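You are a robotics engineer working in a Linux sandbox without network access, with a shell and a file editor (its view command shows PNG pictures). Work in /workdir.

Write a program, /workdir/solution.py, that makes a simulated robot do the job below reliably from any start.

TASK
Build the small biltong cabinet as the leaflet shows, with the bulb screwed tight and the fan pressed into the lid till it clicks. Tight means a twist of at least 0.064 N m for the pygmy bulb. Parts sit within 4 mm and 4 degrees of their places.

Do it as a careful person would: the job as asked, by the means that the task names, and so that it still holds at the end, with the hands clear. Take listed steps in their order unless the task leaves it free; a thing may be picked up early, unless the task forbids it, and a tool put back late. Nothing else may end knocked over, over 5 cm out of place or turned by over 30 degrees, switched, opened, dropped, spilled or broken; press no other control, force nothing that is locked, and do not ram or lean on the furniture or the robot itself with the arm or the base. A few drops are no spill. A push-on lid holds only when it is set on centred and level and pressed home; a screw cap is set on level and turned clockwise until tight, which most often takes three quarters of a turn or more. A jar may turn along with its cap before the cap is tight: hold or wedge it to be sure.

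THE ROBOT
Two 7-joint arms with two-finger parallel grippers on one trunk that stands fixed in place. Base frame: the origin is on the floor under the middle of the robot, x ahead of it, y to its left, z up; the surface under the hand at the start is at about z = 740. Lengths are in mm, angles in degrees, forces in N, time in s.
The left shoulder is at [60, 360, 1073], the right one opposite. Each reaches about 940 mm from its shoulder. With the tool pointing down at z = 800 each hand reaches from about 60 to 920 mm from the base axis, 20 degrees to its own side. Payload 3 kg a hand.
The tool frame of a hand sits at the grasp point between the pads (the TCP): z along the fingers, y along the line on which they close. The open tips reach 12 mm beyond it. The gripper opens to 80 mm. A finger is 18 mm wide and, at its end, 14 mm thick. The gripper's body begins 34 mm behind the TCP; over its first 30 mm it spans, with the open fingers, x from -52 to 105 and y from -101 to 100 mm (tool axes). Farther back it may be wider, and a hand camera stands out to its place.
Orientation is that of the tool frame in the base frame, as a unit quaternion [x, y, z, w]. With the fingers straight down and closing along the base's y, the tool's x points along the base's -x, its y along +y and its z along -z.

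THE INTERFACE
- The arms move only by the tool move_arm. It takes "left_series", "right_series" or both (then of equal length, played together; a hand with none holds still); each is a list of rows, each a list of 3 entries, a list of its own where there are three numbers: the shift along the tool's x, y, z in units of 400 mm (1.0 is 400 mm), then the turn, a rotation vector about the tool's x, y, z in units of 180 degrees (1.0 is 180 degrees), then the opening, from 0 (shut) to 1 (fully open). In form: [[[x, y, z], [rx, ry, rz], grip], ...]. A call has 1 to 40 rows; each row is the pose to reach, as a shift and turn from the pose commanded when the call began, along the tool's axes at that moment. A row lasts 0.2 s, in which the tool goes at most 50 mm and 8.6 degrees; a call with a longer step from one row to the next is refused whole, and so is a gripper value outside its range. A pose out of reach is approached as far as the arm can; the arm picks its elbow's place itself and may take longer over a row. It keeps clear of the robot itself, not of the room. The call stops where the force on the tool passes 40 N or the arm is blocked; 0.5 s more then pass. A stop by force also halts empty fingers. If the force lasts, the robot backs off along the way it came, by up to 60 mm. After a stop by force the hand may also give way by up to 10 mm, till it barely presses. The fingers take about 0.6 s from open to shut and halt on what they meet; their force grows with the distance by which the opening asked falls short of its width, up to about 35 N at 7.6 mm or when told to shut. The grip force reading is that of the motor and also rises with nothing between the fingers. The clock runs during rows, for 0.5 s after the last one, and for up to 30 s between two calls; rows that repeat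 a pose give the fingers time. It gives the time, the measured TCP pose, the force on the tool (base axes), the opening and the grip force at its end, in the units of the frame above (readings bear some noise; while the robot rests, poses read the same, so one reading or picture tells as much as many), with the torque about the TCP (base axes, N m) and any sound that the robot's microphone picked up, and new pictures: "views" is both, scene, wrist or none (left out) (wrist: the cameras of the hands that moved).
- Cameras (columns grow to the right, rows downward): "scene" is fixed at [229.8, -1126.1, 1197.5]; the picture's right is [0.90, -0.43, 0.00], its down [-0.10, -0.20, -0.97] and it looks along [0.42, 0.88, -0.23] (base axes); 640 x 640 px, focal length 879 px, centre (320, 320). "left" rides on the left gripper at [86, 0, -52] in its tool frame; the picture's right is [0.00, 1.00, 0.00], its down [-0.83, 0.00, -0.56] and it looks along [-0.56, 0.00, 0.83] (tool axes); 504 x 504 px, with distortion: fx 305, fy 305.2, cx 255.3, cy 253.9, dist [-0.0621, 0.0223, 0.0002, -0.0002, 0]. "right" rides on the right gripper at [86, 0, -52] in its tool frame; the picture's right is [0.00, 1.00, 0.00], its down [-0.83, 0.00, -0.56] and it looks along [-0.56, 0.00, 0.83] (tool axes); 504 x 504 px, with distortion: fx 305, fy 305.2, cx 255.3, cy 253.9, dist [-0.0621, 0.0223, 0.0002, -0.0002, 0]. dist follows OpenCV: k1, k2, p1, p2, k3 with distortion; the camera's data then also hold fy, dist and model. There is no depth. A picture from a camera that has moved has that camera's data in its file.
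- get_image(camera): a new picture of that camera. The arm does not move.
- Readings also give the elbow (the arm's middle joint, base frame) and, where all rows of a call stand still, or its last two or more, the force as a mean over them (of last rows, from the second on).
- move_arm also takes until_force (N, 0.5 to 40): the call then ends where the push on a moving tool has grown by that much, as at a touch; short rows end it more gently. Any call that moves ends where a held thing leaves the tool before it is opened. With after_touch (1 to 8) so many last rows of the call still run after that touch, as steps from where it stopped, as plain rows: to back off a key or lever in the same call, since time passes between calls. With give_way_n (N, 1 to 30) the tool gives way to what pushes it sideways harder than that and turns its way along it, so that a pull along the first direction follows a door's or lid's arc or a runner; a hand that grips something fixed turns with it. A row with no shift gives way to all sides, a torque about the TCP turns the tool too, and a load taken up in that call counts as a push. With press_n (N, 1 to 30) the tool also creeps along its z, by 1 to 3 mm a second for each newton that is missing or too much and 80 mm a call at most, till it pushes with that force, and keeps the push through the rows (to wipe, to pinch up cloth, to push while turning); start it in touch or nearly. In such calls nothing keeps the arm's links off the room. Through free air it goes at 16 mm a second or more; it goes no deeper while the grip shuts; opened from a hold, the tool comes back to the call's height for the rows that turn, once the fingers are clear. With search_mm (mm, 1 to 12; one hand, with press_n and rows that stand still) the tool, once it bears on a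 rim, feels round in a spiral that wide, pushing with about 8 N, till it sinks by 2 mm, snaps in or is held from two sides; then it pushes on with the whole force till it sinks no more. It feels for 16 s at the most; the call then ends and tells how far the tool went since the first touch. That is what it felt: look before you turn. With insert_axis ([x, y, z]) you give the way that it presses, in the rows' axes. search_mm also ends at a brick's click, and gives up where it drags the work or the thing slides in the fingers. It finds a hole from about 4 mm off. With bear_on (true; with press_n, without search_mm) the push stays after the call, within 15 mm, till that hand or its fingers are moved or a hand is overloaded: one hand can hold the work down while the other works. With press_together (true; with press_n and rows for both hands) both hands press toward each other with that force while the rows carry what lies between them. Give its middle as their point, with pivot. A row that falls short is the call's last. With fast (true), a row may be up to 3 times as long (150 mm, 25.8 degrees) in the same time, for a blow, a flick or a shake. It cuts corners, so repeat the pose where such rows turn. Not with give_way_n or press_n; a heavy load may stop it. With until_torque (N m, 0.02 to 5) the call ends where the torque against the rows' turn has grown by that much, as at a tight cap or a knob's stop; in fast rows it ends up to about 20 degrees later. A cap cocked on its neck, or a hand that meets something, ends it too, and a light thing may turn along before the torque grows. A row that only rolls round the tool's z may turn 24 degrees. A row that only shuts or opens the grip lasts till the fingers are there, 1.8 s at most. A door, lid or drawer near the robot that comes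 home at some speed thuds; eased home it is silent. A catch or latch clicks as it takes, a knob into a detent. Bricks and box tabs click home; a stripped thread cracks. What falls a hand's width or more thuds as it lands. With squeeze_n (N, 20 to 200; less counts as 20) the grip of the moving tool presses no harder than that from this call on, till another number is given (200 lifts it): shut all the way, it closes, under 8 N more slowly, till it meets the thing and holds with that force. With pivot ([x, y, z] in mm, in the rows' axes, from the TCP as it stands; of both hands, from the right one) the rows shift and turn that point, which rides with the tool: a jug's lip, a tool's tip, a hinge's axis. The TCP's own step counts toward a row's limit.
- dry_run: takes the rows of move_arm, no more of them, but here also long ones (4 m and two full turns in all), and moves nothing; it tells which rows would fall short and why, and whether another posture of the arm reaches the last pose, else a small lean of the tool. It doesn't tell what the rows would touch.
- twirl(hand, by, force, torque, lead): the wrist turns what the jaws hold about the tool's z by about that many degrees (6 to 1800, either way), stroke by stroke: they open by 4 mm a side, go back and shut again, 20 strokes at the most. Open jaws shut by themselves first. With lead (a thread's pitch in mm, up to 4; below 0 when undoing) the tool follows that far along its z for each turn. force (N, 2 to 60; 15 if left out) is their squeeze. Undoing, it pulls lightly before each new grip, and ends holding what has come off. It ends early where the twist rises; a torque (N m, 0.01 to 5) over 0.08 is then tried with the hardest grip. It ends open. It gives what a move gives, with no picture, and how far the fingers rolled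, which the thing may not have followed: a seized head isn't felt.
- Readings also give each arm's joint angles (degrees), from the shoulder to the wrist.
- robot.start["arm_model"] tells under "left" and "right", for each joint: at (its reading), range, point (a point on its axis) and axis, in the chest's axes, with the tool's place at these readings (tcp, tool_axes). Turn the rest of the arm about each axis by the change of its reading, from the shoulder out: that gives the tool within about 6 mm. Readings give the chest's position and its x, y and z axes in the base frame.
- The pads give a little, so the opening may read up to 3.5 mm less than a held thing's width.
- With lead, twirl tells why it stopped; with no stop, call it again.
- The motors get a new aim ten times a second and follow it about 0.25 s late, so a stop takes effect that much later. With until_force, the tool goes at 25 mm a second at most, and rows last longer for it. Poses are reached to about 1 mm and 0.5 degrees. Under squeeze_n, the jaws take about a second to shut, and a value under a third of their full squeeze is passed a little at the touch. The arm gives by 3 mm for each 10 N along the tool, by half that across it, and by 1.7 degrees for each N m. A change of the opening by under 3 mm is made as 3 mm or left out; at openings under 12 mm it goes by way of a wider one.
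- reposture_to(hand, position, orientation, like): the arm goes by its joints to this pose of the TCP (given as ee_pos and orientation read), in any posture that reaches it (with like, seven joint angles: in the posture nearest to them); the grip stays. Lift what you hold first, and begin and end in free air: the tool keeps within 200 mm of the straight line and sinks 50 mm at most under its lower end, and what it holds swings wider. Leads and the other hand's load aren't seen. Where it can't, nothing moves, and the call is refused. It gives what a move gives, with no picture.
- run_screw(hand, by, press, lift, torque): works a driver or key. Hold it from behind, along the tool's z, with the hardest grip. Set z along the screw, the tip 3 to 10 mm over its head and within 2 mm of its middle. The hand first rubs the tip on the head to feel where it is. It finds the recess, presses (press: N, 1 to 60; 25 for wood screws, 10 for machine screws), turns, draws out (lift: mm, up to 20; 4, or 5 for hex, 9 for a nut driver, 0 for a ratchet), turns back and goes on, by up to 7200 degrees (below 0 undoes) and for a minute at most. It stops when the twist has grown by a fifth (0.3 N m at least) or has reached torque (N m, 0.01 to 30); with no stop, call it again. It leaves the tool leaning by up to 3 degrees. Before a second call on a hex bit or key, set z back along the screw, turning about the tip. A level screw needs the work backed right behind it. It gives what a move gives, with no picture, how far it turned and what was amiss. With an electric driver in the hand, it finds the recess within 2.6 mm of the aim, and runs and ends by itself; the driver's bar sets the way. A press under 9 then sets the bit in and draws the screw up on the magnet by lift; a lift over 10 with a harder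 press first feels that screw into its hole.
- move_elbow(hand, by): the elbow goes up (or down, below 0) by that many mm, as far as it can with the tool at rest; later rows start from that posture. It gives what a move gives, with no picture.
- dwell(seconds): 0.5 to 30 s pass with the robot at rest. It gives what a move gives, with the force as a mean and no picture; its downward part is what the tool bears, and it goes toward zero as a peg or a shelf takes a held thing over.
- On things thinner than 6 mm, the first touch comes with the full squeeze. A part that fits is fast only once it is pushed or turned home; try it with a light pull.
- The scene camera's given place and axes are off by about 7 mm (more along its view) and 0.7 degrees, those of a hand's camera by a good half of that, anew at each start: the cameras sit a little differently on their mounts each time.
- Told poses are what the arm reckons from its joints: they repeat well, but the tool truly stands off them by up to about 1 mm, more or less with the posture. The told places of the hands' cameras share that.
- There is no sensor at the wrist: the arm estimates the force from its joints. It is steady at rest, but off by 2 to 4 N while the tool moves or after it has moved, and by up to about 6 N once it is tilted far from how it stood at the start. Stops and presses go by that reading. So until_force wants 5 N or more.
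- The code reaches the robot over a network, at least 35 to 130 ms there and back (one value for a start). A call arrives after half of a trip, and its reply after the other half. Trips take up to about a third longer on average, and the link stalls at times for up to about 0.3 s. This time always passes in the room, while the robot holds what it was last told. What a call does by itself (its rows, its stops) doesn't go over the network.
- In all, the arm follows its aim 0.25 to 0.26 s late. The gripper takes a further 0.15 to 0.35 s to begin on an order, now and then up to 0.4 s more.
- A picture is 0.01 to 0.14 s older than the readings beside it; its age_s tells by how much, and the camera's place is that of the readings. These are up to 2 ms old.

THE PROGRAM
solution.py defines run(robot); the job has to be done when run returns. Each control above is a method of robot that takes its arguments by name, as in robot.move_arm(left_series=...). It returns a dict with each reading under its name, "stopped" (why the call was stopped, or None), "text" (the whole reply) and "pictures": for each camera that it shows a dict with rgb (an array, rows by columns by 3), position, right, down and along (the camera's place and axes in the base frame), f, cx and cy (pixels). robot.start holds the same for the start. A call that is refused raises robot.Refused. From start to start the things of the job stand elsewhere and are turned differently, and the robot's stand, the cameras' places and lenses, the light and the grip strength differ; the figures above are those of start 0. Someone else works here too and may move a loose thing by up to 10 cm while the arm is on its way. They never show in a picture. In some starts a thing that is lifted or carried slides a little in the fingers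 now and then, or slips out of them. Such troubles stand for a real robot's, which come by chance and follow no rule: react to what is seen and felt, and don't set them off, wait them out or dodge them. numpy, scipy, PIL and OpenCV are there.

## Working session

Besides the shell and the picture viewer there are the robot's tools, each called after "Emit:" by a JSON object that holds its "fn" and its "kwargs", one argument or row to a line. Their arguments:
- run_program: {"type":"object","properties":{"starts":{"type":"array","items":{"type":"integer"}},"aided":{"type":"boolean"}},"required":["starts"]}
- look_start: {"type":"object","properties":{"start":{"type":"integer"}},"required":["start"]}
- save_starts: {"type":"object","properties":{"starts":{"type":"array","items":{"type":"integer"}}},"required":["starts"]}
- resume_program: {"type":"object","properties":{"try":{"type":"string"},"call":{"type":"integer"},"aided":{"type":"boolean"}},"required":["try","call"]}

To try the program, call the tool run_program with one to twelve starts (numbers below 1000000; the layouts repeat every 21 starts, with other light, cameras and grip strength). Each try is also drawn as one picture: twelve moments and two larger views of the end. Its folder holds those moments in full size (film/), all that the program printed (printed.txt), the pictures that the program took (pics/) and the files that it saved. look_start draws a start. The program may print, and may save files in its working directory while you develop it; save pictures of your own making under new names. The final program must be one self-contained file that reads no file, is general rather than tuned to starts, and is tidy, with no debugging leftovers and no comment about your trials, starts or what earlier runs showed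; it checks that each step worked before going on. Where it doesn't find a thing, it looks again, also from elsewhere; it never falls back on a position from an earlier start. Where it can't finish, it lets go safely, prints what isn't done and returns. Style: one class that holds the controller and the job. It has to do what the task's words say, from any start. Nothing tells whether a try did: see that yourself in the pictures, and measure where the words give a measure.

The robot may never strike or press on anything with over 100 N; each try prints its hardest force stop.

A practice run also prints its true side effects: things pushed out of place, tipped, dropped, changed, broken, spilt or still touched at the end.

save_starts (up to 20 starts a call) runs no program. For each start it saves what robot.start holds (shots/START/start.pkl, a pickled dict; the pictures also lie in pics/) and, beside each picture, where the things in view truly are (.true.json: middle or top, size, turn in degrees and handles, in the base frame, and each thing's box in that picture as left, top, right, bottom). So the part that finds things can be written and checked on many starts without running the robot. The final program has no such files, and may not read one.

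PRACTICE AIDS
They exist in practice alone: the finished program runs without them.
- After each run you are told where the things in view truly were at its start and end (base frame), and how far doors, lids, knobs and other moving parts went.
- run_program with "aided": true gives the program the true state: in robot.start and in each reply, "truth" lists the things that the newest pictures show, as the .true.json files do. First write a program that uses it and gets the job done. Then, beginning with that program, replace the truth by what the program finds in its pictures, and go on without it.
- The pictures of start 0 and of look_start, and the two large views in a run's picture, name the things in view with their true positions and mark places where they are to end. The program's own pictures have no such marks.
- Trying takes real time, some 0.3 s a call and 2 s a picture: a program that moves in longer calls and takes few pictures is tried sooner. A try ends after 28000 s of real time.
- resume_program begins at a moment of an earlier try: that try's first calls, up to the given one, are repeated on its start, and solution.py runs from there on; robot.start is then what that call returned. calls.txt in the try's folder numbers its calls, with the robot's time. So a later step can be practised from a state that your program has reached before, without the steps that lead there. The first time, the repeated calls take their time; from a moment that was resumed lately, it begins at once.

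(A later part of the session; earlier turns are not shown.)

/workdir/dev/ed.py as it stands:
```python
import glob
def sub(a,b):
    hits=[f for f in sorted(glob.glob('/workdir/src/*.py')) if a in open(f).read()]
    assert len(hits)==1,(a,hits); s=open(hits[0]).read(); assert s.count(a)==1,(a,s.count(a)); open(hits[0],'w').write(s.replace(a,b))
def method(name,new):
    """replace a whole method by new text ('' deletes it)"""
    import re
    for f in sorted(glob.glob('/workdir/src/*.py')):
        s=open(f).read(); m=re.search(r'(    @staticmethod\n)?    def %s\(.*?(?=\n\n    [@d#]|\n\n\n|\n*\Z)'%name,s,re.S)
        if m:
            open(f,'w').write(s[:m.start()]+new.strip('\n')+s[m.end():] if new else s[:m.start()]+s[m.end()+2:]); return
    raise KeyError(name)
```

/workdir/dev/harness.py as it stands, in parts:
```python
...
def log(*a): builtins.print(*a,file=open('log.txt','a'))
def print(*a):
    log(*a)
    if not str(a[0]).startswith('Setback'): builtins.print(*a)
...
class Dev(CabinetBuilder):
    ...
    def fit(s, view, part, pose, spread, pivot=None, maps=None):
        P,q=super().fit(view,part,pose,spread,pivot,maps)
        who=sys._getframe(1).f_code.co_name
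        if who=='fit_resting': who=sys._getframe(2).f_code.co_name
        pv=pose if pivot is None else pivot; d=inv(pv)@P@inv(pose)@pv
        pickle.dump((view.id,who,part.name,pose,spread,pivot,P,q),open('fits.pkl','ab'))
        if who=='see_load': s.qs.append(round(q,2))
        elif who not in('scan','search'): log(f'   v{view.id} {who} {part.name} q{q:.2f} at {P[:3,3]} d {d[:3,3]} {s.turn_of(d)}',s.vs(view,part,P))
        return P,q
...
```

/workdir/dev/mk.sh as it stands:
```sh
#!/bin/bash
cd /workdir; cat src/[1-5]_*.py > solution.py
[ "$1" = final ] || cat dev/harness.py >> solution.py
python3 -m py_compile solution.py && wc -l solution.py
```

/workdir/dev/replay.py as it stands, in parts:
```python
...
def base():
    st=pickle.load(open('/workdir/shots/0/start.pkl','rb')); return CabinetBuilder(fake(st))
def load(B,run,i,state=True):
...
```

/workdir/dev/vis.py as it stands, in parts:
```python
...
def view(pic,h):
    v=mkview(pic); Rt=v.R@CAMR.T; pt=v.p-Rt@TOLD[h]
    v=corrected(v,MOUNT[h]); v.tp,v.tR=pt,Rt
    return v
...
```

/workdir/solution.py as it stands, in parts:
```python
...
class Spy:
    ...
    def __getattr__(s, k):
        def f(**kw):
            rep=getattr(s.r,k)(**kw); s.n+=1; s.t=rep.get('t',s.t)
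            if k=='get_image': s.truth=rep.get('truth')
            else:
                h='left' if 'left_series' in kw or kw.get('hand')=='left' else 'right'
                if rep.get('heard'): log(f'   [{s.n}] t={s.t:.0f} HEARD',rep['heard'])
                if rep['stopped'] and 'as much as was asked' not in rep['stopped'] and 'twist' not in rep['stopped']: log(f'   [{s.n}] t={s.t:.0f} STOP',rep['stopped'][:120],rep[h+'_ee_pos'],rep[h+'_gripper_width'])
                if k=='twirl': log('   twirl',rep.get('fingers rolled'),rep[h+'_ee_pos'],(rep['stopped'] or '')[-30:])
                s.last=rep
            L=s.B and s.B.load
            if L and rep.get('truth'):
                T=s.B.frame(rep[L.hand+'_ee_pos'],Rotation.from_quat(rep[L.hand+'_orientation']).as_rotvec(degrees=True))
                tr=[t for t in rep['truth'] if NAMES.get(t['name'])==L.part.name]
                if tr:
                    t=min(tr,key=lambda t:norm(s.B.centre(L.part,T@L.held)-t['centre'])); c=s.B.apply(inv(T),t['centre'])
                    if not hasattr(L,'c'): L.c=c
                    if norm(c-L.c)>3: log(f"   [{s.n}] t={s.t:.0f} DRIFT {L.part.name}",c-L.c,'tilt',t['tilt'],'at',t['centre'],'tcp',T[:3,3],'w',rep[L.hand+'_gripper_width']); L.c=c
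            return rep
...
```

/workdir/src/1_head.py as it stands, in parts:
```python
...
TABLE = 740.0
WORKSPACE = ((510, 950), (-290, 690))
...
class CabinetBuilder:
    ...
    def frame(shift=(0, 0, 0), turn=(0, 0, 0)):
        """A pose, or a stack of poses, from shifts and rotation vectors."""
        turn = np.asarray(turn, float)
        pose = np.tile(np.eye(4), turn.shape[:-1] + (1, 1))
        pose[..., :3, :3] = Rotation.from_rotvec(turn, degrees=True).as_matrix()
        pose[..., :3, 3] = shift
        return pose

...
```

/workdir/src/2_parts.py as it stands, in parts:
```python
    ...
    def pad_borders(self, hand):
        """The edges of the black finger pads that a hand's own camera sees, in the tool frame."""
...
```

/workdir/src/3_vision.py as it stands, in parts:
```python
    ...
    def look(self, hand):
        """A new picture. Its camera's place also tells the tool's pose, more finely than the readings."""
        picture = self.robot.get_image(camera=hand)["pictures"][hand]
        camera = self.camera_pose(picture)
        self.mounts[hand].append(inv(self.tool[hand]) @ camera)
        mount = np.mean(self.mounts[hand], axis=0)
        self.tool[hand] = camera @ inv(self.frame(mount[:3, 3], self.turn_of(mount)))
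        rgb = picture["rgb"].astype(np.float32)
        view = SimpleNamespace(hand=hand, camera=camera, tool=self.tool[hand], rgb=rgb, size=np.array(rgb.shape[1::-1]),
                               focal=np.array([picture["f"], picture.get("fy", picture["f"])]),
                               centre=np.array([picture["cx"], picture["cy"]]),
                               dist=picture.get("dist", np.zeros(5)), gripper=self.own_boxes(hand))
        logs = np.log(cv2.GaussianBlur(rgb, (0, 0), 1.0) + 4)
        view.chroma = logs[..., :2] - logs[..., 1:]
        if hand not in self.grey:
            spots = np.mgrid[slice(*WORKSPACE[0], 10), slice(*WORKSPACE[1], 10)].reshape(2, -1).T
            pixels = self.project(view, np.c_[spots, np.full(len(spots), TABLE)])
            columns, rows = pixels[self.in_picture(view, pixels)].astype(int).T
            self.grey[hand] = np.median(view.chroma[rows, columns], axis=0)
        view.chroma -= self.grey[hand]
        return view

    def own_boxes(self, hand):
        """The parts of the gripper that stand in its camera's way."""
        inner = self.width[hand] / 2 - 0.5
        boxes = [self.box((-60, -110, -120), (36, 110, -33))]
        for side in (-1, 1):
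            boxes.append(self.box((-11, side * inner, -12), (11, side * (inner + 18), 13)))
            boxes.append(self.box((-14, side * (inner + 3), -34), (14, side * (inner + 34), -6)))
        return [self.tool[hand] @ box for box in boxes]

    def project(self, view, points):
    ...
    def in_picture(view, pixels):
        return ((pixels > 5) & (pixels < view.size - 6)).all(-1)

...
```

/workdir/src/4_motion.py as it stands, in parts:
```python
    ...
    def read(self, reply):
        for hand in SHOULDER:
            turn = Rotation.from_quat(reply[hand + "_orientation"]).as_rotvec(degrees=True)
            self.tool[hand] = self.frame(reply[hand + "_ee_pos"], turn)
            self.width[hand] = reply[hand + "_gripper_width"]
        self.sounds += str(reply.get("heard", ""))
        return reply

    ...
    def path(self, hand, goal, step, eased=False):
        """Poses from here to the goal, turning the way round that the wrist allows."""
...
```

Emit:
{"fn": "run_program", "kwargs": {
  "starts": [2,3,4,5,6,8,10,11],
  "aided": true
}}

```text
start 2: the program ran to its end; ended at 93 s after 39 calls; force stops 0; side effects: bb base is still touched; picture: runs/024_start2/film.png
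truly, at the start (base frame, mm): cabinet base middle [754.0, 204.0, 768.0], turned -95.0 degrees; grooved post middle [738.0, 417.0, 843.0], turned -90.0 degrees; grooved post middle [738.0, 353.0, 843.0], turned -90.0 degrees; grooved post middle [802.0, 417.0, 843.0], turned -90.0 degrees; grooved post middle [802.0, 353.0, 843.0], turned -90.0 degrees; clear wide panel middle [810.0, 555.0, 832.0], turned -90.0 degrees; notched end panel middle [690.0, 555.0, 832.0], turned -90.0 degrees; clear wide panel middle [870.0, 555.0, 832.0], turned -90.0 degrees; notched end panel middle [750.0, 555.0, 832.0], turned -90.0 degrees; hanging rod middle [660.0, -150.0, 764.0], turned -90.0 degrees; hanging rod middle [694.0, -150.0, 764.0], turned -90.0 degrees; hanging rod middle [730.0, -150.0, 764.0], turned -90.0 degrees; slotted drip shield middle [854.0, 9.0, 778.0], turned -85.0 degrees; cabinet lid middle [857.0, -169.0, 756.0], turned -88.0 degrees; pygmy bulb middle [670.0, 15.0, 771.0], turned -90.0 degrees; blue fan middle [772.0, 42.0, 756.0], turned -82.0 degrees
truly, at the end (base frame, mm): cabinet base middle [601.0, 160.0, 807.0], turned -82.0 degrees; grooved post middle [738.0, 417.0, 843.0], turned -90.0 degrees; grooved post middle [738.0, 353.0, 843.0], turned -90.0 degrees; grooved post middle [802.0, 417.0, 843.0], turned -90.0 degrees; grooved post middle [802.0, 353.0, 843.0], turned -90.0 degrees; clear wide panel middle [810.0, 555.0, 832.0], turned -90.0 degrees; notched end panel middle [690.0, 555.0, 832.0], turned -90.0 degrees; clear wide panel middle [870.0, 555.0, 832.0], turned -90.0 degrees; notched end panel middle [750.0, 555.0, 832.0], turned -90.0 degrees; hanging rod middle [660.0, -150.0, 764.0], turned -90.0 degrees; hanging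 rod middle [694.0, -150.0, 764.0], turned -90.0 degrees; hanging rod middle [730.0, -150.0, 764.0], turned -90.0 degrees; slotted drip shield middle [854.0, 9.0, 778.0], turned -85.0 degrees; cabinet lid middle [857.0, -169.0, 756.0], turned -88.0 degrees; pygmy bulb middle [670.0, 15.0, 771.0], turned -90.0 degrees; blue fan middle [772.0, 42.0, 756.0], turned -82.0 degrees
^^^
  File "solution.py", line 849, in put_down
    self.see_load(self.look(load.hand))
                  ~~~~~~~~~^^^^^^^^^^^
  File "solution.py", line 1108, in look
    v=super().look(hand); s.nv+=1; v.id=s.nv; v.truth=s.robot.truth
  File "solution.py", line 268, in look
    picture = self.robot.get_image(camera=hand)["pictures"][hand]
              ~~~~~~~~~~~~~~~~~~~~^^^^^^^^^^^^^
  File "solution.py", line 1097, in f
    T=s.B.frame(rep[L.hand+'_ee_pos'],Rotation.from_quat(rep[L.hand+'_orientation']).as_rotvec(degrees=True))
                ~~~^^^^^^^^^^^^^^^^^^
KeyError: 'left_ee_pos'

start 3: the program ran to its end; ended at 599 s after 256 calls; force stops 0; side effects: bb base is still touched; picture: runs/024_start3/film.png
truly, at the start (base frame, mm): cabinet base middle [787.0, 185.0, 768.0], turned -101.0 degrees; grooved post middle [738.0, 417.0, 843.0], turned -90.0 degrees; grooved post middle [738.0, 353.0, 843.0], turned -90.0 degrees; grooved post middle [802.0, 417.0, 843.0], turned -90.0 degrees; grooved post middle [802.0, 353.0, 843.0], turned -90.0 degrees; clear wide panel middle [810.0, 555.0, 832.0], turned -90.0 degrees; notched end panel middle [690.0, 555.0, 832.0], turned -90.0 degrees; clear wide panel middle [870.0, 555.0, 832.0], turned -90.0 degrees; notched end panel middle [750.0, 555.0, 832.0], turned -90.0 degrees; hanging rod middle [660.0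, -150.0, 764.0], turned -90.0 degrees; hanging rod middle [694.0, -150.0, 764.0], turned -90.0 degrees; hanging rod middle [730.0, -150.0, 764.0], turned -90.0 degrees; slotted drip shield middle [837.0, 5.0, 778.0], turned -95.0 degrees; cabinet lid middle [854.0, -158.0, 756.0], turned -88.0 degrees; pygmy bulb middle [670.0, 15.0, 771.0], turned -90.0 degrees; blue fan middle [741.0, 17.0, 756.0], turned -95.0 degrees
truly, at the end (base frame, mm): cabinet base middle [594.0, 161.0, 809.0], turned -90.0 degrees; grooved post middle [738.0, 353.0, 843.0], turned -90.0 degrees; grooved post middle [802.0, 353.0, 843.0], turned -90.0 degrees; notched end panel middle [690.0, 555.0, 832.0], turned -90.0 degrees; hanging rod middle [660.0, -150.0, 764.0], turned -90.0 degrees; hanging rod middle [694.0, -150.0, 764.0], turned -90.0 degrees; hanging rod middle [730.0, -150.0, 764.0], turned -90.0 degrees; slotted drip shield middle [837.0, 5.0, 778.0], turned -95.0 degrees; cabinet lid middle [854.0, -158.0, 756.0], turned -88.0 degrees; pygmy bulb middle [670.0, 15.0, 771.0], turned -90.0 degrees; blue fan middle [741.0, 17.0, 756.0], turned -95.0 degrees
^^^
  File "solution.py", line 849, in put_down
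    self.see_load(self.look(load.hand))
                  ~~~~~~~~~^^^^^^^^^^^
  File "solution.py", line 1108, in look
    v=super().look(hand); s.nv+=1; v.id=s.nv; v.truth=s.robot.truth
  File "solution.py", line 268, in look
    picture = self.robot.get_image(camera=hand)["pictures"][hand]
              ~~~~~~~~~~~~~~~~~~~~^^^^^^^^^^^^^
  File "solution.py", line 1097, in f
    T=s.B.frame(rep[L.hand+'_ee_pos'],Rotation.from_quat(rep[L.hand+'_orientation']).as_rotvec(degrees=True))
                ~~~^^^^^^^^^^^^^^^^^^
KeyError: 'left_ee_pos'

start 4: the program ran to its end; ended at 82 s after 32 calls; force stops 0; side effects: bb base is still touched; picture: runs/024_start4/film.png
truly, at the start (base frame, mm): cabinet base middle [764.0, 183.0, 768.0], turned -87.0 degrees; grooved post middle [738.0, 417.0, 843.0], turned -90.0 degrees; grooved post middle [738.0, 353.0, 843.0], turned -90.0 degrees; grooved post middle [802.0, 417.0, 843.0], turned -90.0 degrees; grooved post middle [802.0, 353.0, 843.0], turned -90.0 degrees; clear wide panel middle [810.0, 555.0, 832.0], turned -90.0 degrees; notched end panel middle [690.0, 555.0, 832.0], turned -90.0 degrees; clear wide panel middle [870.0, 555.0, 832.0], turned -90.0 degrees; notched end panel middle [750.0, 555.0, 832.0], turned -90.0 degrees; hanging rod middle [660.0, -150.0, 764.0], turned -90.0 degrees; hanging rod middle [694.0, -150.0, 764.0], turned -90.0 degrees; hanging rod middle [730.0, -150.0, 764.0], turned -90.0 degrees; slotted drip shield middle [885.0, 15.0, 778.0], turned -86.0 degrees; cabinet lid middle [856.0, -172.0, 756.0], turned -87.0 degrees; pygmy bulb middle [670.0, 15.0, 771.0], turned -90.0 degrees; blue fan middle [737.0, 28.0, 756.0], turned -88.0 degrees
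truly, at the end (base frame, mm): cabinet base middle [598.0, 160.0, 809.0], turned -92.0 degrees; grooved post middle [738.0, 417.0, 843.0], turned -90.0 degrees; grooved post middle [738.0, 353.0, 843.0], turned -90.0 degrees; grooved post middle [802.0, 417.0, 843.0], turned -90.0 degrees; grooved post middle [802.0, 353.0, 843.0], turned -90.0 degrees; clear wide panel middle [810.0, 555.0, 832.0], turned -90.0 degrees; notched end panel middle [690.0, 555.0, 832.0], turned -90.0 degrees; clear wide panel middle [870.0, 555.0, 832.0], turned -90.0 degrees; notched end panel middle [750.0, 555.0, 832.0], turned -90.0 degrees; hanging rod middle [660.0, -150.0, 764.0], turned -90.0 degrees; hanging rod middle [694.0, -150.0, 764.0], turned -90.0 degrees; hanging rod middle [730.0, -150.0, 764.0], turned -90.0 degrees; slotted drip shield middle [885.0, 15.0, 778.0], turned -86.0 degrees; cabinet lid middle [856.0, -172.0, 756.0], turned -87.0 degrees; pygmy bulb middle [670.0, 15.0, 771.0], turned -90.0 degrees; blue fan middle [737.0, 28.0, 756.0], turned -88.0 degrees
^^^
  File "solution.py", line 849, in put_down
    self.see_load(self.look(load.hand))
                  ~~~~~~~~~^^^^^^^^^^^
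  File "solution.py", line 1108, in look
    v=super().look(hand); s.nv+=1; v.id=s.nv; v.truth=s.robot.truth
  File "solution.py", line 268, in look
    picture = self.robot.get_image(camera=hand)["pictures"][hand]
              ~~~~~~~~~~~~~~~~~~~~^^^^^^^^^^^^^
  File "solution.py", line 1097, in f
    T=s.B.frame(rep[L.hand+'_ee_pos'],Rotation.from_quat(rep[L.hand+'_orientation']).as_rotvec(degrees=True))
                ~~~^^^^^^^^^^^^^^^^^^
KeyError: 'left_ee_pos'

start 5: the program ran to its end; ended at 741 s after 317 calls; force stops 0; side effects: bb base is still touched; picture: runs/024_start5/film.png
truly, at the start (base frame, mm): cabinet base middle [821.0, 187.0, 768.0], turned -102.0 degrees; grooved post middle [738.0, 417.0, 843.0], turned -90.0 degrees; grooved post middle [738.0, 353.0, 843.0], turned -90.0 degrees; grooved post middle [802.0, 417.0, 843.0], turned -90.0 degrees; grooved post middle [802.0, 353.0, 843.0], turned -90.0 degrees; clear wide panel middle [810.0, 555.0, 832.0], turned -90.0 degrees; notched end panel middle [690.0, 555.0, 832.0], turned -90.0 degrees; clear wide panel middle [870.0, 555.0, 832.0], turned -90.0 degrees; notched end panel middle [750.0, 555.0, 832.0], turned -90.0 degrees; hanging rod middle [660.0, -150.0, 764.0], turned -90.0 degrees; hanging rod middle [694.0, -150.0, 764.0], turned -90.0 degrees; hanging rod middle [730.0, -150.0, 764.0], turned -90.0 degrees; slotted drip shield middle [844.0, 19.0, 778.0], turned -84.0 degrees; cabinet lid middle [863.0, -152.0, 756.0], turned -77.0 degrees; pygmy bulb middle [670.0, 15.0, 771.0], turned -90.0 degrees; blue fan middle [747.0, 11.0, 756.0], turned -83.0 degrees
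truly, at the end (base frame, mm): cabinet base middle [601.0, 159.0, 806.0], turned -90.0 degrees; grooved post middle [738.0, 417.0, 843.0], turned -90.0 degrees; grooved post middle [738.0, 353.0, 843.0], turned -90.0 degrees; grooved post middle [802.0, 417.0, 843.0], turned -90.0 degrees; grooved post middle [802.0, 353.0, 843.0], turned -90.0 degrees; clear wide panel middle [810.0, 555.0, 832.0], turned -90.0 degrees; notched end panel middle [690.0, 555.0, 832.0], turned -90.0 degrees; clear wide panel middle [870.0, 555.0, 832.0], turned -90.0 degrees; notched end panel middle [750.0, 555.0, 832.0], turned -90.0 degrees; hanging rod middle [660.0, -150.0, 764.0], turned -90.0 degrees; hanging rod middle [694.0, -150.0, 764.0], turned -90.0 degrees; hanging rod middle [730.0, -150.0, 764.0], turned -90.0 degrees; slotted drip shield middle [844.0, 19.0, 778.0], turned -84.0 degrees; cabinet lid middle [863.0, -152.0, 756.0], turned -77.0 degrees; pygmy bulb middle [670.0, 15.0, 771.0], turned -90.0 degrees; blue fan middle [747.0, 11.0, 756.0], turned -83.0 degrees
^^^
  File "solution.py", line 849, in put_down
    self.see_load(self.look(load.hand))
                  ~~~~~~~~~^^^^^^^^^^^
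  File "solution.py", line 1108, in look
    v=super().look(hand); s.nv+=1; v.id=s.nv; v.truth=s.robot.truth
  File "solution.py", line 268, in look
    picture = self.robot.get_image(camera=hand)["pictures"][hand]
              ~~~~~~~~~~~~~~~~~~~~^^^^^^^^^^^^^
  File "solution.py", line 1097, in f
    T=s.B.frame(rep[L.hand+'_ee_pos'],Rotation.from_quat(rep[L.hand+'_orientation']).as_rotvec(degrees=True))
                ~~~^^^^^^^^^^^^^^^^^^
KeyError: 'left_ee_pos'

start 6: the program ran to its end; ended at 98 s after 40 calls; force stops 0; side effects: bb base is still touched; picture: runs/024_start6/film.png
truly, at the start (base frame, mm): cabinet base middle [794.0, 180.0, 768.0], turned -97.0 degrees; grooved post middle [738.0, 417.0, 843.0], turned -90.0 degrees; grooved post middle [738.0, 353.0, 843.0], turned -90.0 degrees; grooved post middle [802.0, 417.0, 843.0], turned -90.0 degrees; grooved post middle [802.0, 353.0, 843.0], turned -90.0 degrees; clear wide panel middle [810.0, 555.0, 832.0], turned -90.0 degrees; notched end panel middle [690.0, 555.0, 832.0], turned -90.0 degrees; clear wide panel middle [870.0, 555.0, 832.0], turned -90.0 degrees; notched end panel middle [750.0, 555.0, 832.0], turned -90.0 degrees; hanging rod middle [660.0, -150.0, 764.0], turned -90.0 degrees; hanging rod middle [694.0, -150.0, 764.0], turned -90.0 degrees; hanging rod middle [730.0, -150.0, 764.0], turned -90.0 degrees; slotted drip shield middle [873.0, -29.0, 778.0], turned -75.0 degrees; cabinet lid middle [856.0, -198.0, 756.0], turned -92.0 degrees; pygmy bulb middle [670.0, 15.0, 771.0], turned -90.0 degrees; blue fan middle [789.0, -23.0, 756.0], turned -102.0 degrees
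truly, at the end (base frame, mm): cabinet base middle [603.0, 159.0, 806.0], turned -90.0 degrees; grooved post middle [738.0, 417.0, 843.0], turned -90.0 degrees; grooved post middle [738.0, 353.0, 843.0], turned -90.0 degrees; grooved post middle [802.0, 417.0, 843.0], turned -90.0 degrees; grooved post middle [802.0, 353.0, 843.0], turned -90.0 degrees; clear wide panel middle [810.0, 555.0, 832.0], turned -90.0 degrees; notched end panel middle [690.0, 555.0, 832.0], turned -90.0 degrees; clear wide panel middle [870.0, 555.0, 832.0], turned -90.0 degrees; notched end panel middle [750.0, 555.0, 832.0], turned -90.0 degrees; hanging rod middle [660.0, -150.0, 764.0], turned -90.0 degrees; hanging rod middle [694.0, -150.0, 764.0], turned -90.0 degrees; hanging rod middle [730.0, -150.0, 764.0], turned -90.0 degrees; slotted drip shield middle [873.0, -29.0, 778.0], turned -75.0 degrees; cabinet lid middle [856.0, -198.0, 756.0], turned -92.0 degrees; pygmy bulb middle [670.0, 15.0, 771.0], turned -90.0 degrees; blue fan middle [789.0, -23.0, 756.0], turned -102.0 degrees
^^^
  File "solution.py", line 849, in put_down
    self.see_load(self.look(load.hand))
                  ~~~~~~~~~^^^^^^^^^^^
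  File "solution.py", line 1108, in look
    v=super().look(hand); s.nv+=1; v.id=s.nv; v.truth=s.robot.truth
  File "solution.py", line 268, in look
    picture = self.robot.get_image(camera=hand)["pictures"][hand]
              ~~~~~~~~~~~~~~~~~~~~^^^^^^^^^^^^^
  File "solution.py", line 1097, in f
    T=s.B.frame(rep[L.hand+'_ee_pos'],Rotation.from_quat(rep[L.hand+'_orientation']).as_rotvec(degrees=True))
                ~~~^^^^^^^^^^^^^^^^^^
KeyError: 'left_ee_pos'

start 8: the program ran to its end; ended at 78 s after 29 calls; force stops 0; side effects: bb base is still touched; picture: runs/024_start8/film.png
truly, at the start (base frame, mm): cabinet base middle [768.0, 183.0, 768.0], turned -80.0 degrees; grooved post middle [738.0, 417.0, 843.0], turned -90.0 degrees; grooved post middle [738.0, 353.0, 843.0], turned -90.0 degrees; grooved post middle [802.0, 417.0, 843.0], turned -90.0 degrees; grooved post middle [802.0, 353.0, 843.0], turned -90.0 degrees; clear wide panel middle [810.0, 555.0, 832.0], turned -90.0 degrees; notched end panel middle [690.0, 555.0, 832.0], turned -90.0 degrees; clear wide panel middle [870.0, 555.0, 832.0], turned -90.0 degrees; notched end panel middle [750.0, 555.0, 832.0], turned -90.0 degrees; hanging rod middle [660.0, -150.0, 764.0], turned -90.0 degrees; hanging rod middle [694.0, -150.0, 764.0], turned -90.0 degrees; hanging rod middle [730.0, -150.0, 764.0], turned -90.0 degrees; slotted drip shield middle [868.0, 5.0, 778.0], turned -112.0 degrees; cabinet lid middle [860.0, -155.0, 756.0], turned -90.0 degrees; pygmy bulb middle [670.0, 15.0, 771.0], turned -90.0 degrees; blue fan middle [772.0, 9.0, 756.0], turned -83.0 degrees
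truly, at the end (base frame, mm): cabinet base middle [593.0, 162.0, 809.0], turned -91.0 degrees; grooved post middle [738.0, 417.0, 843.0], turned -90.0 degrees; grooved post middle [738.0, 353.0, 843.0], turned -90.0 degrees; grooved post middle [802.0, 417.0, 843.0], turned -90.0 degrees; grooved post middle [802.0, 353.0, 843.0], turned -90.0 degrees; clear wide panel middle [810.0, 555.0, 832.0], turned -90.0 degrees; notched end panel middle [690.0, 555.0, 832.0], turned -90.0 degrees; clear wide panel middle [870.0, 555.0, 832.0], turned -90.0 degrees; notched end panel middle [750.0, 555.0, 832.0], turned -90.0 degrees; hanging rod middle [660.0, -150.0, 764.0], turned -90.0 degrees; hanging rod middle [694.0, -150.0, 764.0], turned -90.0 degrees; hanging rod middle [730.0, -150.0, 764.0], turned -90.0 degrees; slotted drip shield middle [868.0, 5.0, 778.0], turned -112.0 degrees; cabinet lid middle [860.0, -155.0, 756.0], turned -90.0 degrees; pygmy bulb middle [670.0, 15.0, 771.0], turned -90.0 degrees; blue fan middle [772.0, 9.0, 756.0], turned -83.0 degrees
^^^
  File "solution.py", line 849, in put_down
    self.see_load(self.look(load.hand))
                  ~~~~~~~~~^^^^^^^^^^^
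  File "solution.py", line 1108, in look
    v=super().look(hand); s.nv+=1; v.id=s.nv; v.truth=s.robot.truth
  File "solution.py", line 268, in look
    picture = self.robot.get_image(camera=hand)["pictures"][hand]
              ~~~~~~~~~~~~~~~~~~~~^^^^^^^^^^^^^
  File "solution.py", line 1097, in f
    T=s.B.frame(rep[L.hand+'_ee_pos'],Rotation.from_quat(rep[L.hand+'_orientation']).as_rotvec(degrees=True))
                ~~~^^^^^^^^^^^^^^^^^^
KeyError: 'left_ee_pos'

start 10: the program ran to its end; ended at 96 s after 40 calls; force stops 0; side effects: bb base is still touched; picture: runs/024_start10/film.png
truly, at the start (base frame, mm): cabinet base middle [807.0, 194.0, 768.0], turned -67.0 degrees; grooved post middle [738.0, 417.0, 843.0], turned -90.0 degrees; grooved post middle [738.0, 353.0, 843.0], turned -90.0 degrees; grooved post middle [802.0, 417.0, 843.0], turned -90.0 degrees; grooved post middle [802.0, 353.0, 843.0], turned -90.0 degrees; clear wide panel middle [810.0, 555.0, 832.0], turned -90.0 degrees; notched end panel middle [690.0, 555.0, 832.0], turned -90.0 degrees; clear wide panel middle [870.0, 555.0, 832.0], turned -90.0 degrees; notched end panel middle [750.0, 555.0, 832.0], turned -90.0 degrees; hanging rod middle [660.0, -150.0, 764.0], turned -90.0 degrees; hanging rod middle [694.0, -150.0, 764.0], turned -90.0 degrees; hanging rod middle [730.0, -150.0, 764.0], turned -90.0 degrees; slotted drip shield middle [882.0, 6.0, 778.0], turned -118.0 degrees; cabinet lid middle [852.0, -184.0, 756.0], turned -95.0 degrees; pygmy bulb middle [670.0, 15.0, 771.0], turned -90.0 degrees; blue fan middle [782.0, -12.0, 756.0], turned -105.0 degrees
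truly, at the end (base frame, mm): cabinet base middle [596.0, 161.0, 805.0], turned -76.0 degrees; grooved post middle [738.0, 353.0, 843.0], turned -90.0 degrees; grooved post middle [802.0, 417.0, 843.0], turned -90.0 degrees; grooved post middle [802.0, 353.0, 843.0], turned -90.0 degrees; notched end panel middle [690.0, 555.0, 832.0], turned -90.0 degrees; hanging rod middle [660.0, -150.0, 764.0], turned -90.0 degrees; hanging rod middle [694.0, -150.0, 764.0], turned -90.0 degrees; hanging rod middle [730.0, -150.0, 764.0], turned -90.0 degrees; slotted drip shield middle [882.0, 6.0, 778.0], turned -118.0 degrees; cabinet lid middle [852.0, -184.0, 756.0], turned -95.0 degrees; pygmy bulb middle [670.0, 15.0, 771.0], turned -90.0 degrees; blue fan middle [782.0, -12.0, 756.0], turned -105.0 degrees
^^^
  File "solution.py", line 849, in put_down
    self.see_load(self.look(load.hand))
                  ~~~~~~~~~^^^^^^^^^^^
  File "solution.py", line 1108, in look
    v=super().look(hand); s.nv+=1; v.id=s.nv; v.truth=s.robot.truth
  File "solution.py", line 268, in look
    picture = self.robot.get_image(camera=hand)["pictures"][hand]
              ~~~~~~~~~~~~~~~~~~~~^^^^^^^^^^^^^
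  File "solution.py", line 1097, in f
    T=s.B.frame(rep[L.hand+'_ee_pos'],Rotation.from_quat(rep[L.hand+'_orientation']).as_rotvec(degrees=True))
                ~~~^^^^^^^^^^^^^^^^^^
KeyError: 'left_ee_pos'

start 11: the program ran to its end; ended at 77 s after 29 calls; force stops 0; side effects: bb base is still touched; picture: runs/024_start11/film.png
truly, at the start (base frame, mm): cabinet base middle [755.0, 180.0, 768.0], turned -83.0 degrees; grooved post middle [738.0, 417.0, 843.0], turned -90.0 degrees; grooved post middle [738.0, 353.0, 843.0], turned -90.0 degrees; grooved post middle [802.0, 417.0, 843.0], turned -90.0 degrees; grooved post middle [802.0, 353.0, 843.0], turned -90.0 degrees; clear wide panel middle [810.0, 555.0, 832.0], turned -90.0 degrees; notched end panel middle [690.0, 555.0, 832.0], turned -90.0 degrees; clear wide panel middle [870.0, 555.0, 832.0], turned -90.0 degrees; notched end panel middle [750.0, 555.0, 832.0], turned -90.0 degrees; hanging rod middle [660.0, -150.0, 764.0], turned -90.0 degrees; hanging rod middle [694.0, -150.0, 764.0], turned -90.0 degrees; hanging rod middle [730.0, -150.0, 764.0], turned -90.0 degrees; slotted drip shield middle [855.0, 15.0, 778.0], turned -90.0 degrees; cabinet lid middle [874.0, -147.0, 756.0], turned -80.0 degrees; pygmy bulb middle [670.0, 15.0, 771.0], turned -90.0 degrees; blue fan middle [745.0, 20.0, 756.0], turned -85.0 degrees
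truly, at the end (base frame, mm): cabinet base middle [596.0, 159.0, 808.0], turned -92.0 degrees; grooved post middle [738.0, 417.0, 843.0], turned -90.0 degrees; grooved post middle [738.0, 353.0, 843.0], turned -90.0 degrees; grooved post middle [802.0, 417.0, 843.0], turned -90.0 degrees; grooved post middle [802.0, 353.0, 843.0], turned -90.0 degrees; clear wide panel middle [810.0, 555.0, 832.0], turned -90.0 degrees; notched end panel middle [690.0, 555.0, 832.0], turned -90.0 degrees; clear wide panel middle [870.0, 555.0, 832.0], turned -90.0 degrees; notched end panel middle [750.0, 555.0, 832.0], turned -90.0 degrees; hanging rod middle [660.0, -150.0, 764.0], turned -90.0 degrees; hanging rod middle [694.0, -150.0, 764.0], turned -90.0 degrees; hanging rod middle [730.0, -150.0, 764.0], turned -90.0 degrees; slotted drip shield middle [855.0, 15.0, 778.0], turned -90.0 degrees; cabinet lid middle [874.0, -147.0, 756.0], turned -80.0 degrees; pygmy bulb middle [670.0, 15.0, 771.0], turned -90.0 degrees; blue fan middle [745.0, 20.0, 756.0], turned -85.0 degrees
^^^
  File "solution.py", line 849, in put_down
    self.see_load(self.look(load.hand))
                  ~~~~~~~~~^^^^^^^^^^^
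  File "solution.py", line 1108, in look
    v=super().look(hand); s.nv+=1; v.id=s.nv; v.truth=s.robot.truth
  File "solution.py", line 268, in look
    picture = self.robot.get_image(camera=hand)["pictures"][hand]
              ~~~~~~~~~~~~~~~~~~~~^^^^^^^^^^^^^
  File "solution.py", line 1097, in f
    T=s.B.frame(rep[L.hand+'_ee_pos'],Rotation.from_quat(rep[L.hand+'_orientation']).as_rotvec(degrees=True))
                ~~~^^^^^^^^^^^^^^^^^^
KeyError: 'left_ee_pos'
```

```bash
cd /workdir; sed -i "s/if L and rep.get('truth'):/if L and rep.get('truth') and k!='get_image':/" dev/harness.py; for s in 3 5; do echo "## $s"; cut -c1-330 runs/024_start$s/log.txt | sed 's/  */ /g' | head -14; done; for s in 2 6 10; do echo "## $s";  cut -c1-150 runs/024_start$s/log.txt | sed 's/  */ /g' | sed -n '2,8p' | grep -E "scan:|Setb|close_in|fetch"; done
```

```text
## 3
 v5 scan: fan(738,7,740) shield(831,0,740) clear panel(811,547,748) bulb(666,8,744) post(741,345,746) base(785,176,740) post(740,405,746) clear panel(879,550,748) lid(852,-165,740) rod(727,-172,764) rod(654,-155,764) end panel(691,547,748) post(802,345,746) rod(689,-155,764) post(802,409,746) end panel(752,550,748)
== [17] t=26 real=288 clear_site 40
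== [17] t=26 real=288 place_base ()
 grasp base left [784.8 176. 797. -0. -0. -10.9] cost 0 over -49
 v6 fetch base q0.49 at [787.6 173.6 741.3] d [ 2.8 -2.4 1.3] [-0. -0. -0.] err [ 0.6 -11.4 1.8] tilt 0 dyaw 0.1
 v7 close_in base q0.15 at [783.3 174.1 737.7] d [-4.3 0.5 -2.3] [ 0. 0. -0.1] err [ -3.7 -10.9 -1.8] tilt 0 dyaw 0.0
 v8 scan:
 v13 scan: base(785,176,740)
 grasp base left [784.6 176. 797. -0. -0. -10.9] cost 0 over -49
 v14 fetch base q0.49 at [788.2 173. 740.4] d [ 3.6 -3. 0.4] [-0. -0. -0.1] err [ 1.2 -12. 0.9] tilt 0 dyaw 0.0
 v15 close_in base q0.18 at [790. 169.3 742.4] d [ 1.8 -3.7 2.4] [-0. -0. -0.8] err [ 3. -15.7 2.9] tilt 0 dyaw -0.7
 v16 scan:
 v21 scan: base(785,176,740)
 grasp base left [784.8 175.9 797. -0. -0. -10.9] cost 0 over -49
## 5
 v5 scan: fan(743,11,740) bulb(664,16,744) post(735,414,746) post(735,353,746) clear panel(811,553,748) base(815,187,740) rod(689,-153,764) rod(726,-157,764) shield(848,21,740) clear panel(875,560,748) lid(861,-159,740) post(796,353,746) end panel(744,556,748) rod(659,-156,764) end panel(686,560,748) post(796,418,746)
== [17] t=26 real=286 clear_site 40
== [17] t=26 real=286 place_base ()
 grasp base left [814.8 187.2 797. -0. -0. -12.1] cost 0 over -22
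 v6 fetch base q0.50 at [817.2 187.2 742.3] d [ 2.4 -0. 2.3] [-0. -0. -0.] err [-3.8 0.2 2.8] tilt 0 dyaw -0.1
 v7 close_in base q0.02 at [815.5 187.5 739.2] d [-1.7 0.3 -0.8] [-0. 0. 0.2] err [-5.5 0.5 -0.3] tilt 0 dyaw 0.0
 v8 scan:
 v13 scan: base(815,188,740)
 grasp base left [815. 187.6 797. -0. -0. -12.1] cost 0 over -22
 v14 fetch base q0.49 at [816.9 187.3 742.1] d [ 1.8 -0.4 2.1] [-0. -0. -0.] err [-4.1 0.3 2.6] tilt 0 dyaw -0.1
 v15 close_in base q0.01 at [816.2 187.4 739.6] d [-0.6 0.1 -0.4] [ 0. 0. -0.2] err [-4.8 0.4 0.1] tilt 0 dyaw -0.3
 v16 scan:
 v21 scan: base(815,191,740)
 grasp base left [814.6 190.7 797. -0. -0. -12. ] cost 0 over -23
## 2
 v6 fetch base q0.85 at [751.6 203.6 738.2] d [ 1.1 1.3 -1.8] [ 0. 0. -0.2] err [-2.4 -0.4 -1.3] tilt 0 dyaw -0.2
 v7 close_in base q0.73 at [751.2 204.3 738.9] d [-0.5 0.7 -1.1] [-0. 0. 0.] err [-2.8 0.3 -0.6] tilt 0 dyaw -0.2
## 6
 v6 fetch base q0.84 at [789.3 181.7 740.8] d [-0.1 1.3 0.8] [ 0. 0. -0.] err [-4.7 1.7 1.3] tilt 0 dyaw -0.3
 v7 close_in base q0.14 at [787.6 182.2 739. ] d [-1.6 0.5 -1. ] [-0. 0. 0.2] err [-104.4 15.2 -0.5] tilt 0 dyaw 2.9
 v8 scan: base(888,168,740)
## 10
 v6 fetch base q0.86 at [810.2 192.7 743.1] d [-1.4 -1.5 3.1] [ 0. -0. 0.1] err [ 3.2 -1.3 3.6] tilt 0 dyaw 0.6
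 v7 close_in base q0.00 at [811.2 193.9 740.3] d [1. 1.1 0.3] [ 0. 0. -0.4] err [72.2 48.9 0.8] tilt 0 dyaw -0.8
 v8 scan: base(742,144,740)
```

```bash
cd /workdir/dev; cat > t14.py <<'E'
from replay import *
B=base()
for run,ids in [('023_start0',(1,2,3,4,5)),('023_start1',(1,2,4,5)),('023_start7',(1,2,4,5)),('023_start12',(1,2,4,5))]+[(f'024_start{k}',(1,2,3,4,5)) for k in (2,3,4,5,6,8,10,11)]:
    o=[]
    for i in ids:
        v=load(B,run,i); v.gripper=[]
        pads=NS(name='pads',shape=B.pad_borders(v.hand),tint=(-0.1,-0.1,0.6),symmetry=0,top=0,box=np.eye(4))
        P,q=B.fit(v,pads,v.tool,(14,14,14,0,0,0)); s=(inv(v.tool)@P)[:3,3]
        o.append(f"{v.hand[0]}{q:.2f}"+str((-(inv(v.tool)@v.camera)[:3,:3].T@s).round(1)))
    print(run[4:],*o)
E
python3 t14.py | sed 's/  */ /g'
```

```text
start0 l0.91[-1.5 -0.5 1.5] l0.95[-1.6 -0.5 1.4] l0.99[-1.5 -0.6 1.4] r0.97[-0.3 3. -3.7] r0.78[-0.4 2.9 -3.8]
start1 l0.74[ 1. -5.5 2.6] l0.80[ 1. -5. 2.] r0.95[ 2.3 -4.7 1.6] r0.86[ 2.1 -4.8 1.8]
start7 l0.85[4. 0.4 6. ] l0.85[3.9 0.3 6.1] r0.94[ 3.8 -2.1 1.1] r0.87[ 4. -2. 1.2]
start12 l0.93[ 3. -0.9 -3.7] l0.95[ 2.9 -0.8 -3.6] r0.96[0.9 0.7 2.9] r0.77[0.8 0.7 2.8]
start2 l0.89[-0.3 0.8 -0.7] l0.97[-0.3 0.8 -0.7] l0.99[-0.3 0.9 -0.7] r0.96[3.5 0.2 6.2] r0.85[3.5 0.2 6.2]
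start3 l0.93[ 7.1 -2.8 8. ] l0.93[ 7.1 -2.7 8.1] l0.98[ 7.1 -2.7 8.1] r0.95[5. 2.5 1.5] r0.87[4.8 2.4 1.8]
start4 l0.80[ 1.8 0.4 -0.2] l0.81[ 1.7 -0. 0.4] l0.93[ 1.8 0.3 -0.1] r0.93[ 2.2 -0.3 -1.9] r0.85[ 2.3 -0.2 -1.8]
start5 l0.94[-1.1 3.8 10.7] l0.98[-1.1 3.8 10.7] l0.90[-1.2 3.8 10.6] r0.98[ 4.4 -1.2 10.6] r0.96[ 4.8 -1.3 10.6]
start6 l0.93[0.2 2.7 3.2] l0.97[0.1 2.6 3.2] l0.99[0.1 2.8 3.2] r0.92[ 3.9 -1.2 1.6] r0.89[ 4. -1.2 1.9]
start8 l0.89[ 1.8 -4.4 0.6] l0.95[ 1.7 -4.4 0.5] l0.99[ 1.7 -4.4 0.5] r0.96[ 2.1 -2.3 -0.8] r0.76[ 2.1 -2.3 -0.5]
start10 l0.91[ 0.5 -4.3 0.6] l0.94[ 0.5 -4.4 0.6] l0.99[ 0.5 -4.4 0.5] r0.90[-1.7 -1.2 -4.2] r0.81[-1.6 -1.2 -4.1]
start11 l0.93[ 3. -3. 3.] l0.95[ 3. -2.8 2.9] l0.98[ 2.9 -2.8 2.9] r0.98[ 1.5 5.9 -2.3] r0.82[ 1.6 5.9 -2.3]
```

```bash
cd /workdir; cat > /tmp/p.py <<'E'
import sys; sys.path.insert(0,'/workdir/dev')
from ed import *
sub('''dist=picture.get("dist", np.zeros(5)), gripper=self.own_boxes(hand))
''','''dist=picture.get("dist", np.zeros(5)), gripper=[])
''')
sub('''        if hand not in self.grey:
            spots = np.mgrid[slice(*WORKSPACE[0], 10), slice(*WORKSPACE[1], 10)].reshape(2, -1).T
            pixels = self.project(view, np.c_[spots, np.full(len(spots), TABLE)])
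            columns, rows = pixels[self.in_picture(view, pixels)].astype(int).T
            self.grey[hand] = np.median(view.chroma[rows, columns], axis=0)
        view.chroma -= self.grey[hand]
        return view
''','''        if hand not in self.grey:
            self.attune(view)
        view.chroma -= self.grey[hand]
        view.gripper = self.own_boxes(hand)
        return view

    def attune(self, view):
        """Learn a camera's colour cast from the table, and its rough place on its mount from the hand's own pads."""
        spots = np.mgrid[slice(*WORKSPACE[0], 10), slice(*WORKSPACE[1], 10)].reshape(2, -1).T
        pixels = self.project(view, np.c_[spots, np.full(len(spots), TABLE)])
        columns, rows = pixels[self.in_picture(view, pixels)].astype(int).T
        self.grey[view.hand] = np.median(view.chroma[rows, columns], axis=0)
        pads = SimpleNamespace(name="pads", shape=self.pad_borders(view.hand), tint=(0, 0, 0.7), symmetry=0, top=0)
        pose, quality = self.fit(view, pads, view.tool, (18, 18, 18, 0, 0, 0))
        if quality > 0.55:
            self.mount_error[view.hand] = self.frame(view.camera[:3, :3].T @ (view.tool - pose)[:3, 3])
''')
E
python3 /tmp/p.py; python3 - <<'E'
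s=open('/workdir/dev/harness.py').read()
s=s.replace("        who=sys._getframe(1).f_code.co_name\n","        who=sys._getframe(1).f_code.co_name\n        if who=='attune': log('   pads q%.2f'%q,(P-pose)[:3,3]); return P,q\n")
open('/workdir/dev/harness.py','w').write(s)
E
cd dev; cat > t15.py <<'E'
from replay import *
for run in ['024_start%d'%k for k in (2,3,4,5,6,8,10,11)]+['023_start1']:
    B=base(); o=[]
    for i in (1,4):
        v=load(B,run,i); v.chroma+=v.grey; v.gripper=[]; B.attune(v); o.append(B.mount_error[v.hand][:3,3].round(1))
    print(run,*o)
E
python3 t15.py; python3 smoke.py q 3 | tail -2; ./mk.sh
```

```text
024_start2 [-0.3  0.8 -0.7] [3.5 0.2 6.2]
024_start3 [ 7.1 -2.8  8. ] [5.  2.5 1.5]
024_start4 [ 1.8  0.4 -0.2] [ 2.2 -0.3 -1.9]
024_start5 [-1.1  3.8 10.7] [ 4.4 -1.2 10.6]
024_start6 [0.2 2.7 3.2] [ 3.9 -1.2  1.6]
024_start8 [ 1.8 -4.4  0.6] [ 2.1 -2.3 -0.8]
024_start10 [ 0.5 -4.3  0.6] [-1.7 -1.2 -4.2]
024_start11 [ 3. -3.  3.] [ 1.5  5.9 -2.3]
023_start1 [ 1.  -5.5  2.6] [ 2.3 -4.7  1.6]
The cabinet is built.
3 328 2577 80 over 2 roll 135 4s base:l-11/0/c0 shield:r205/27/c14 fan:r25/0/c0 lid:r192/15/c8 fan:r20/0/c0
1166 solution.py
```

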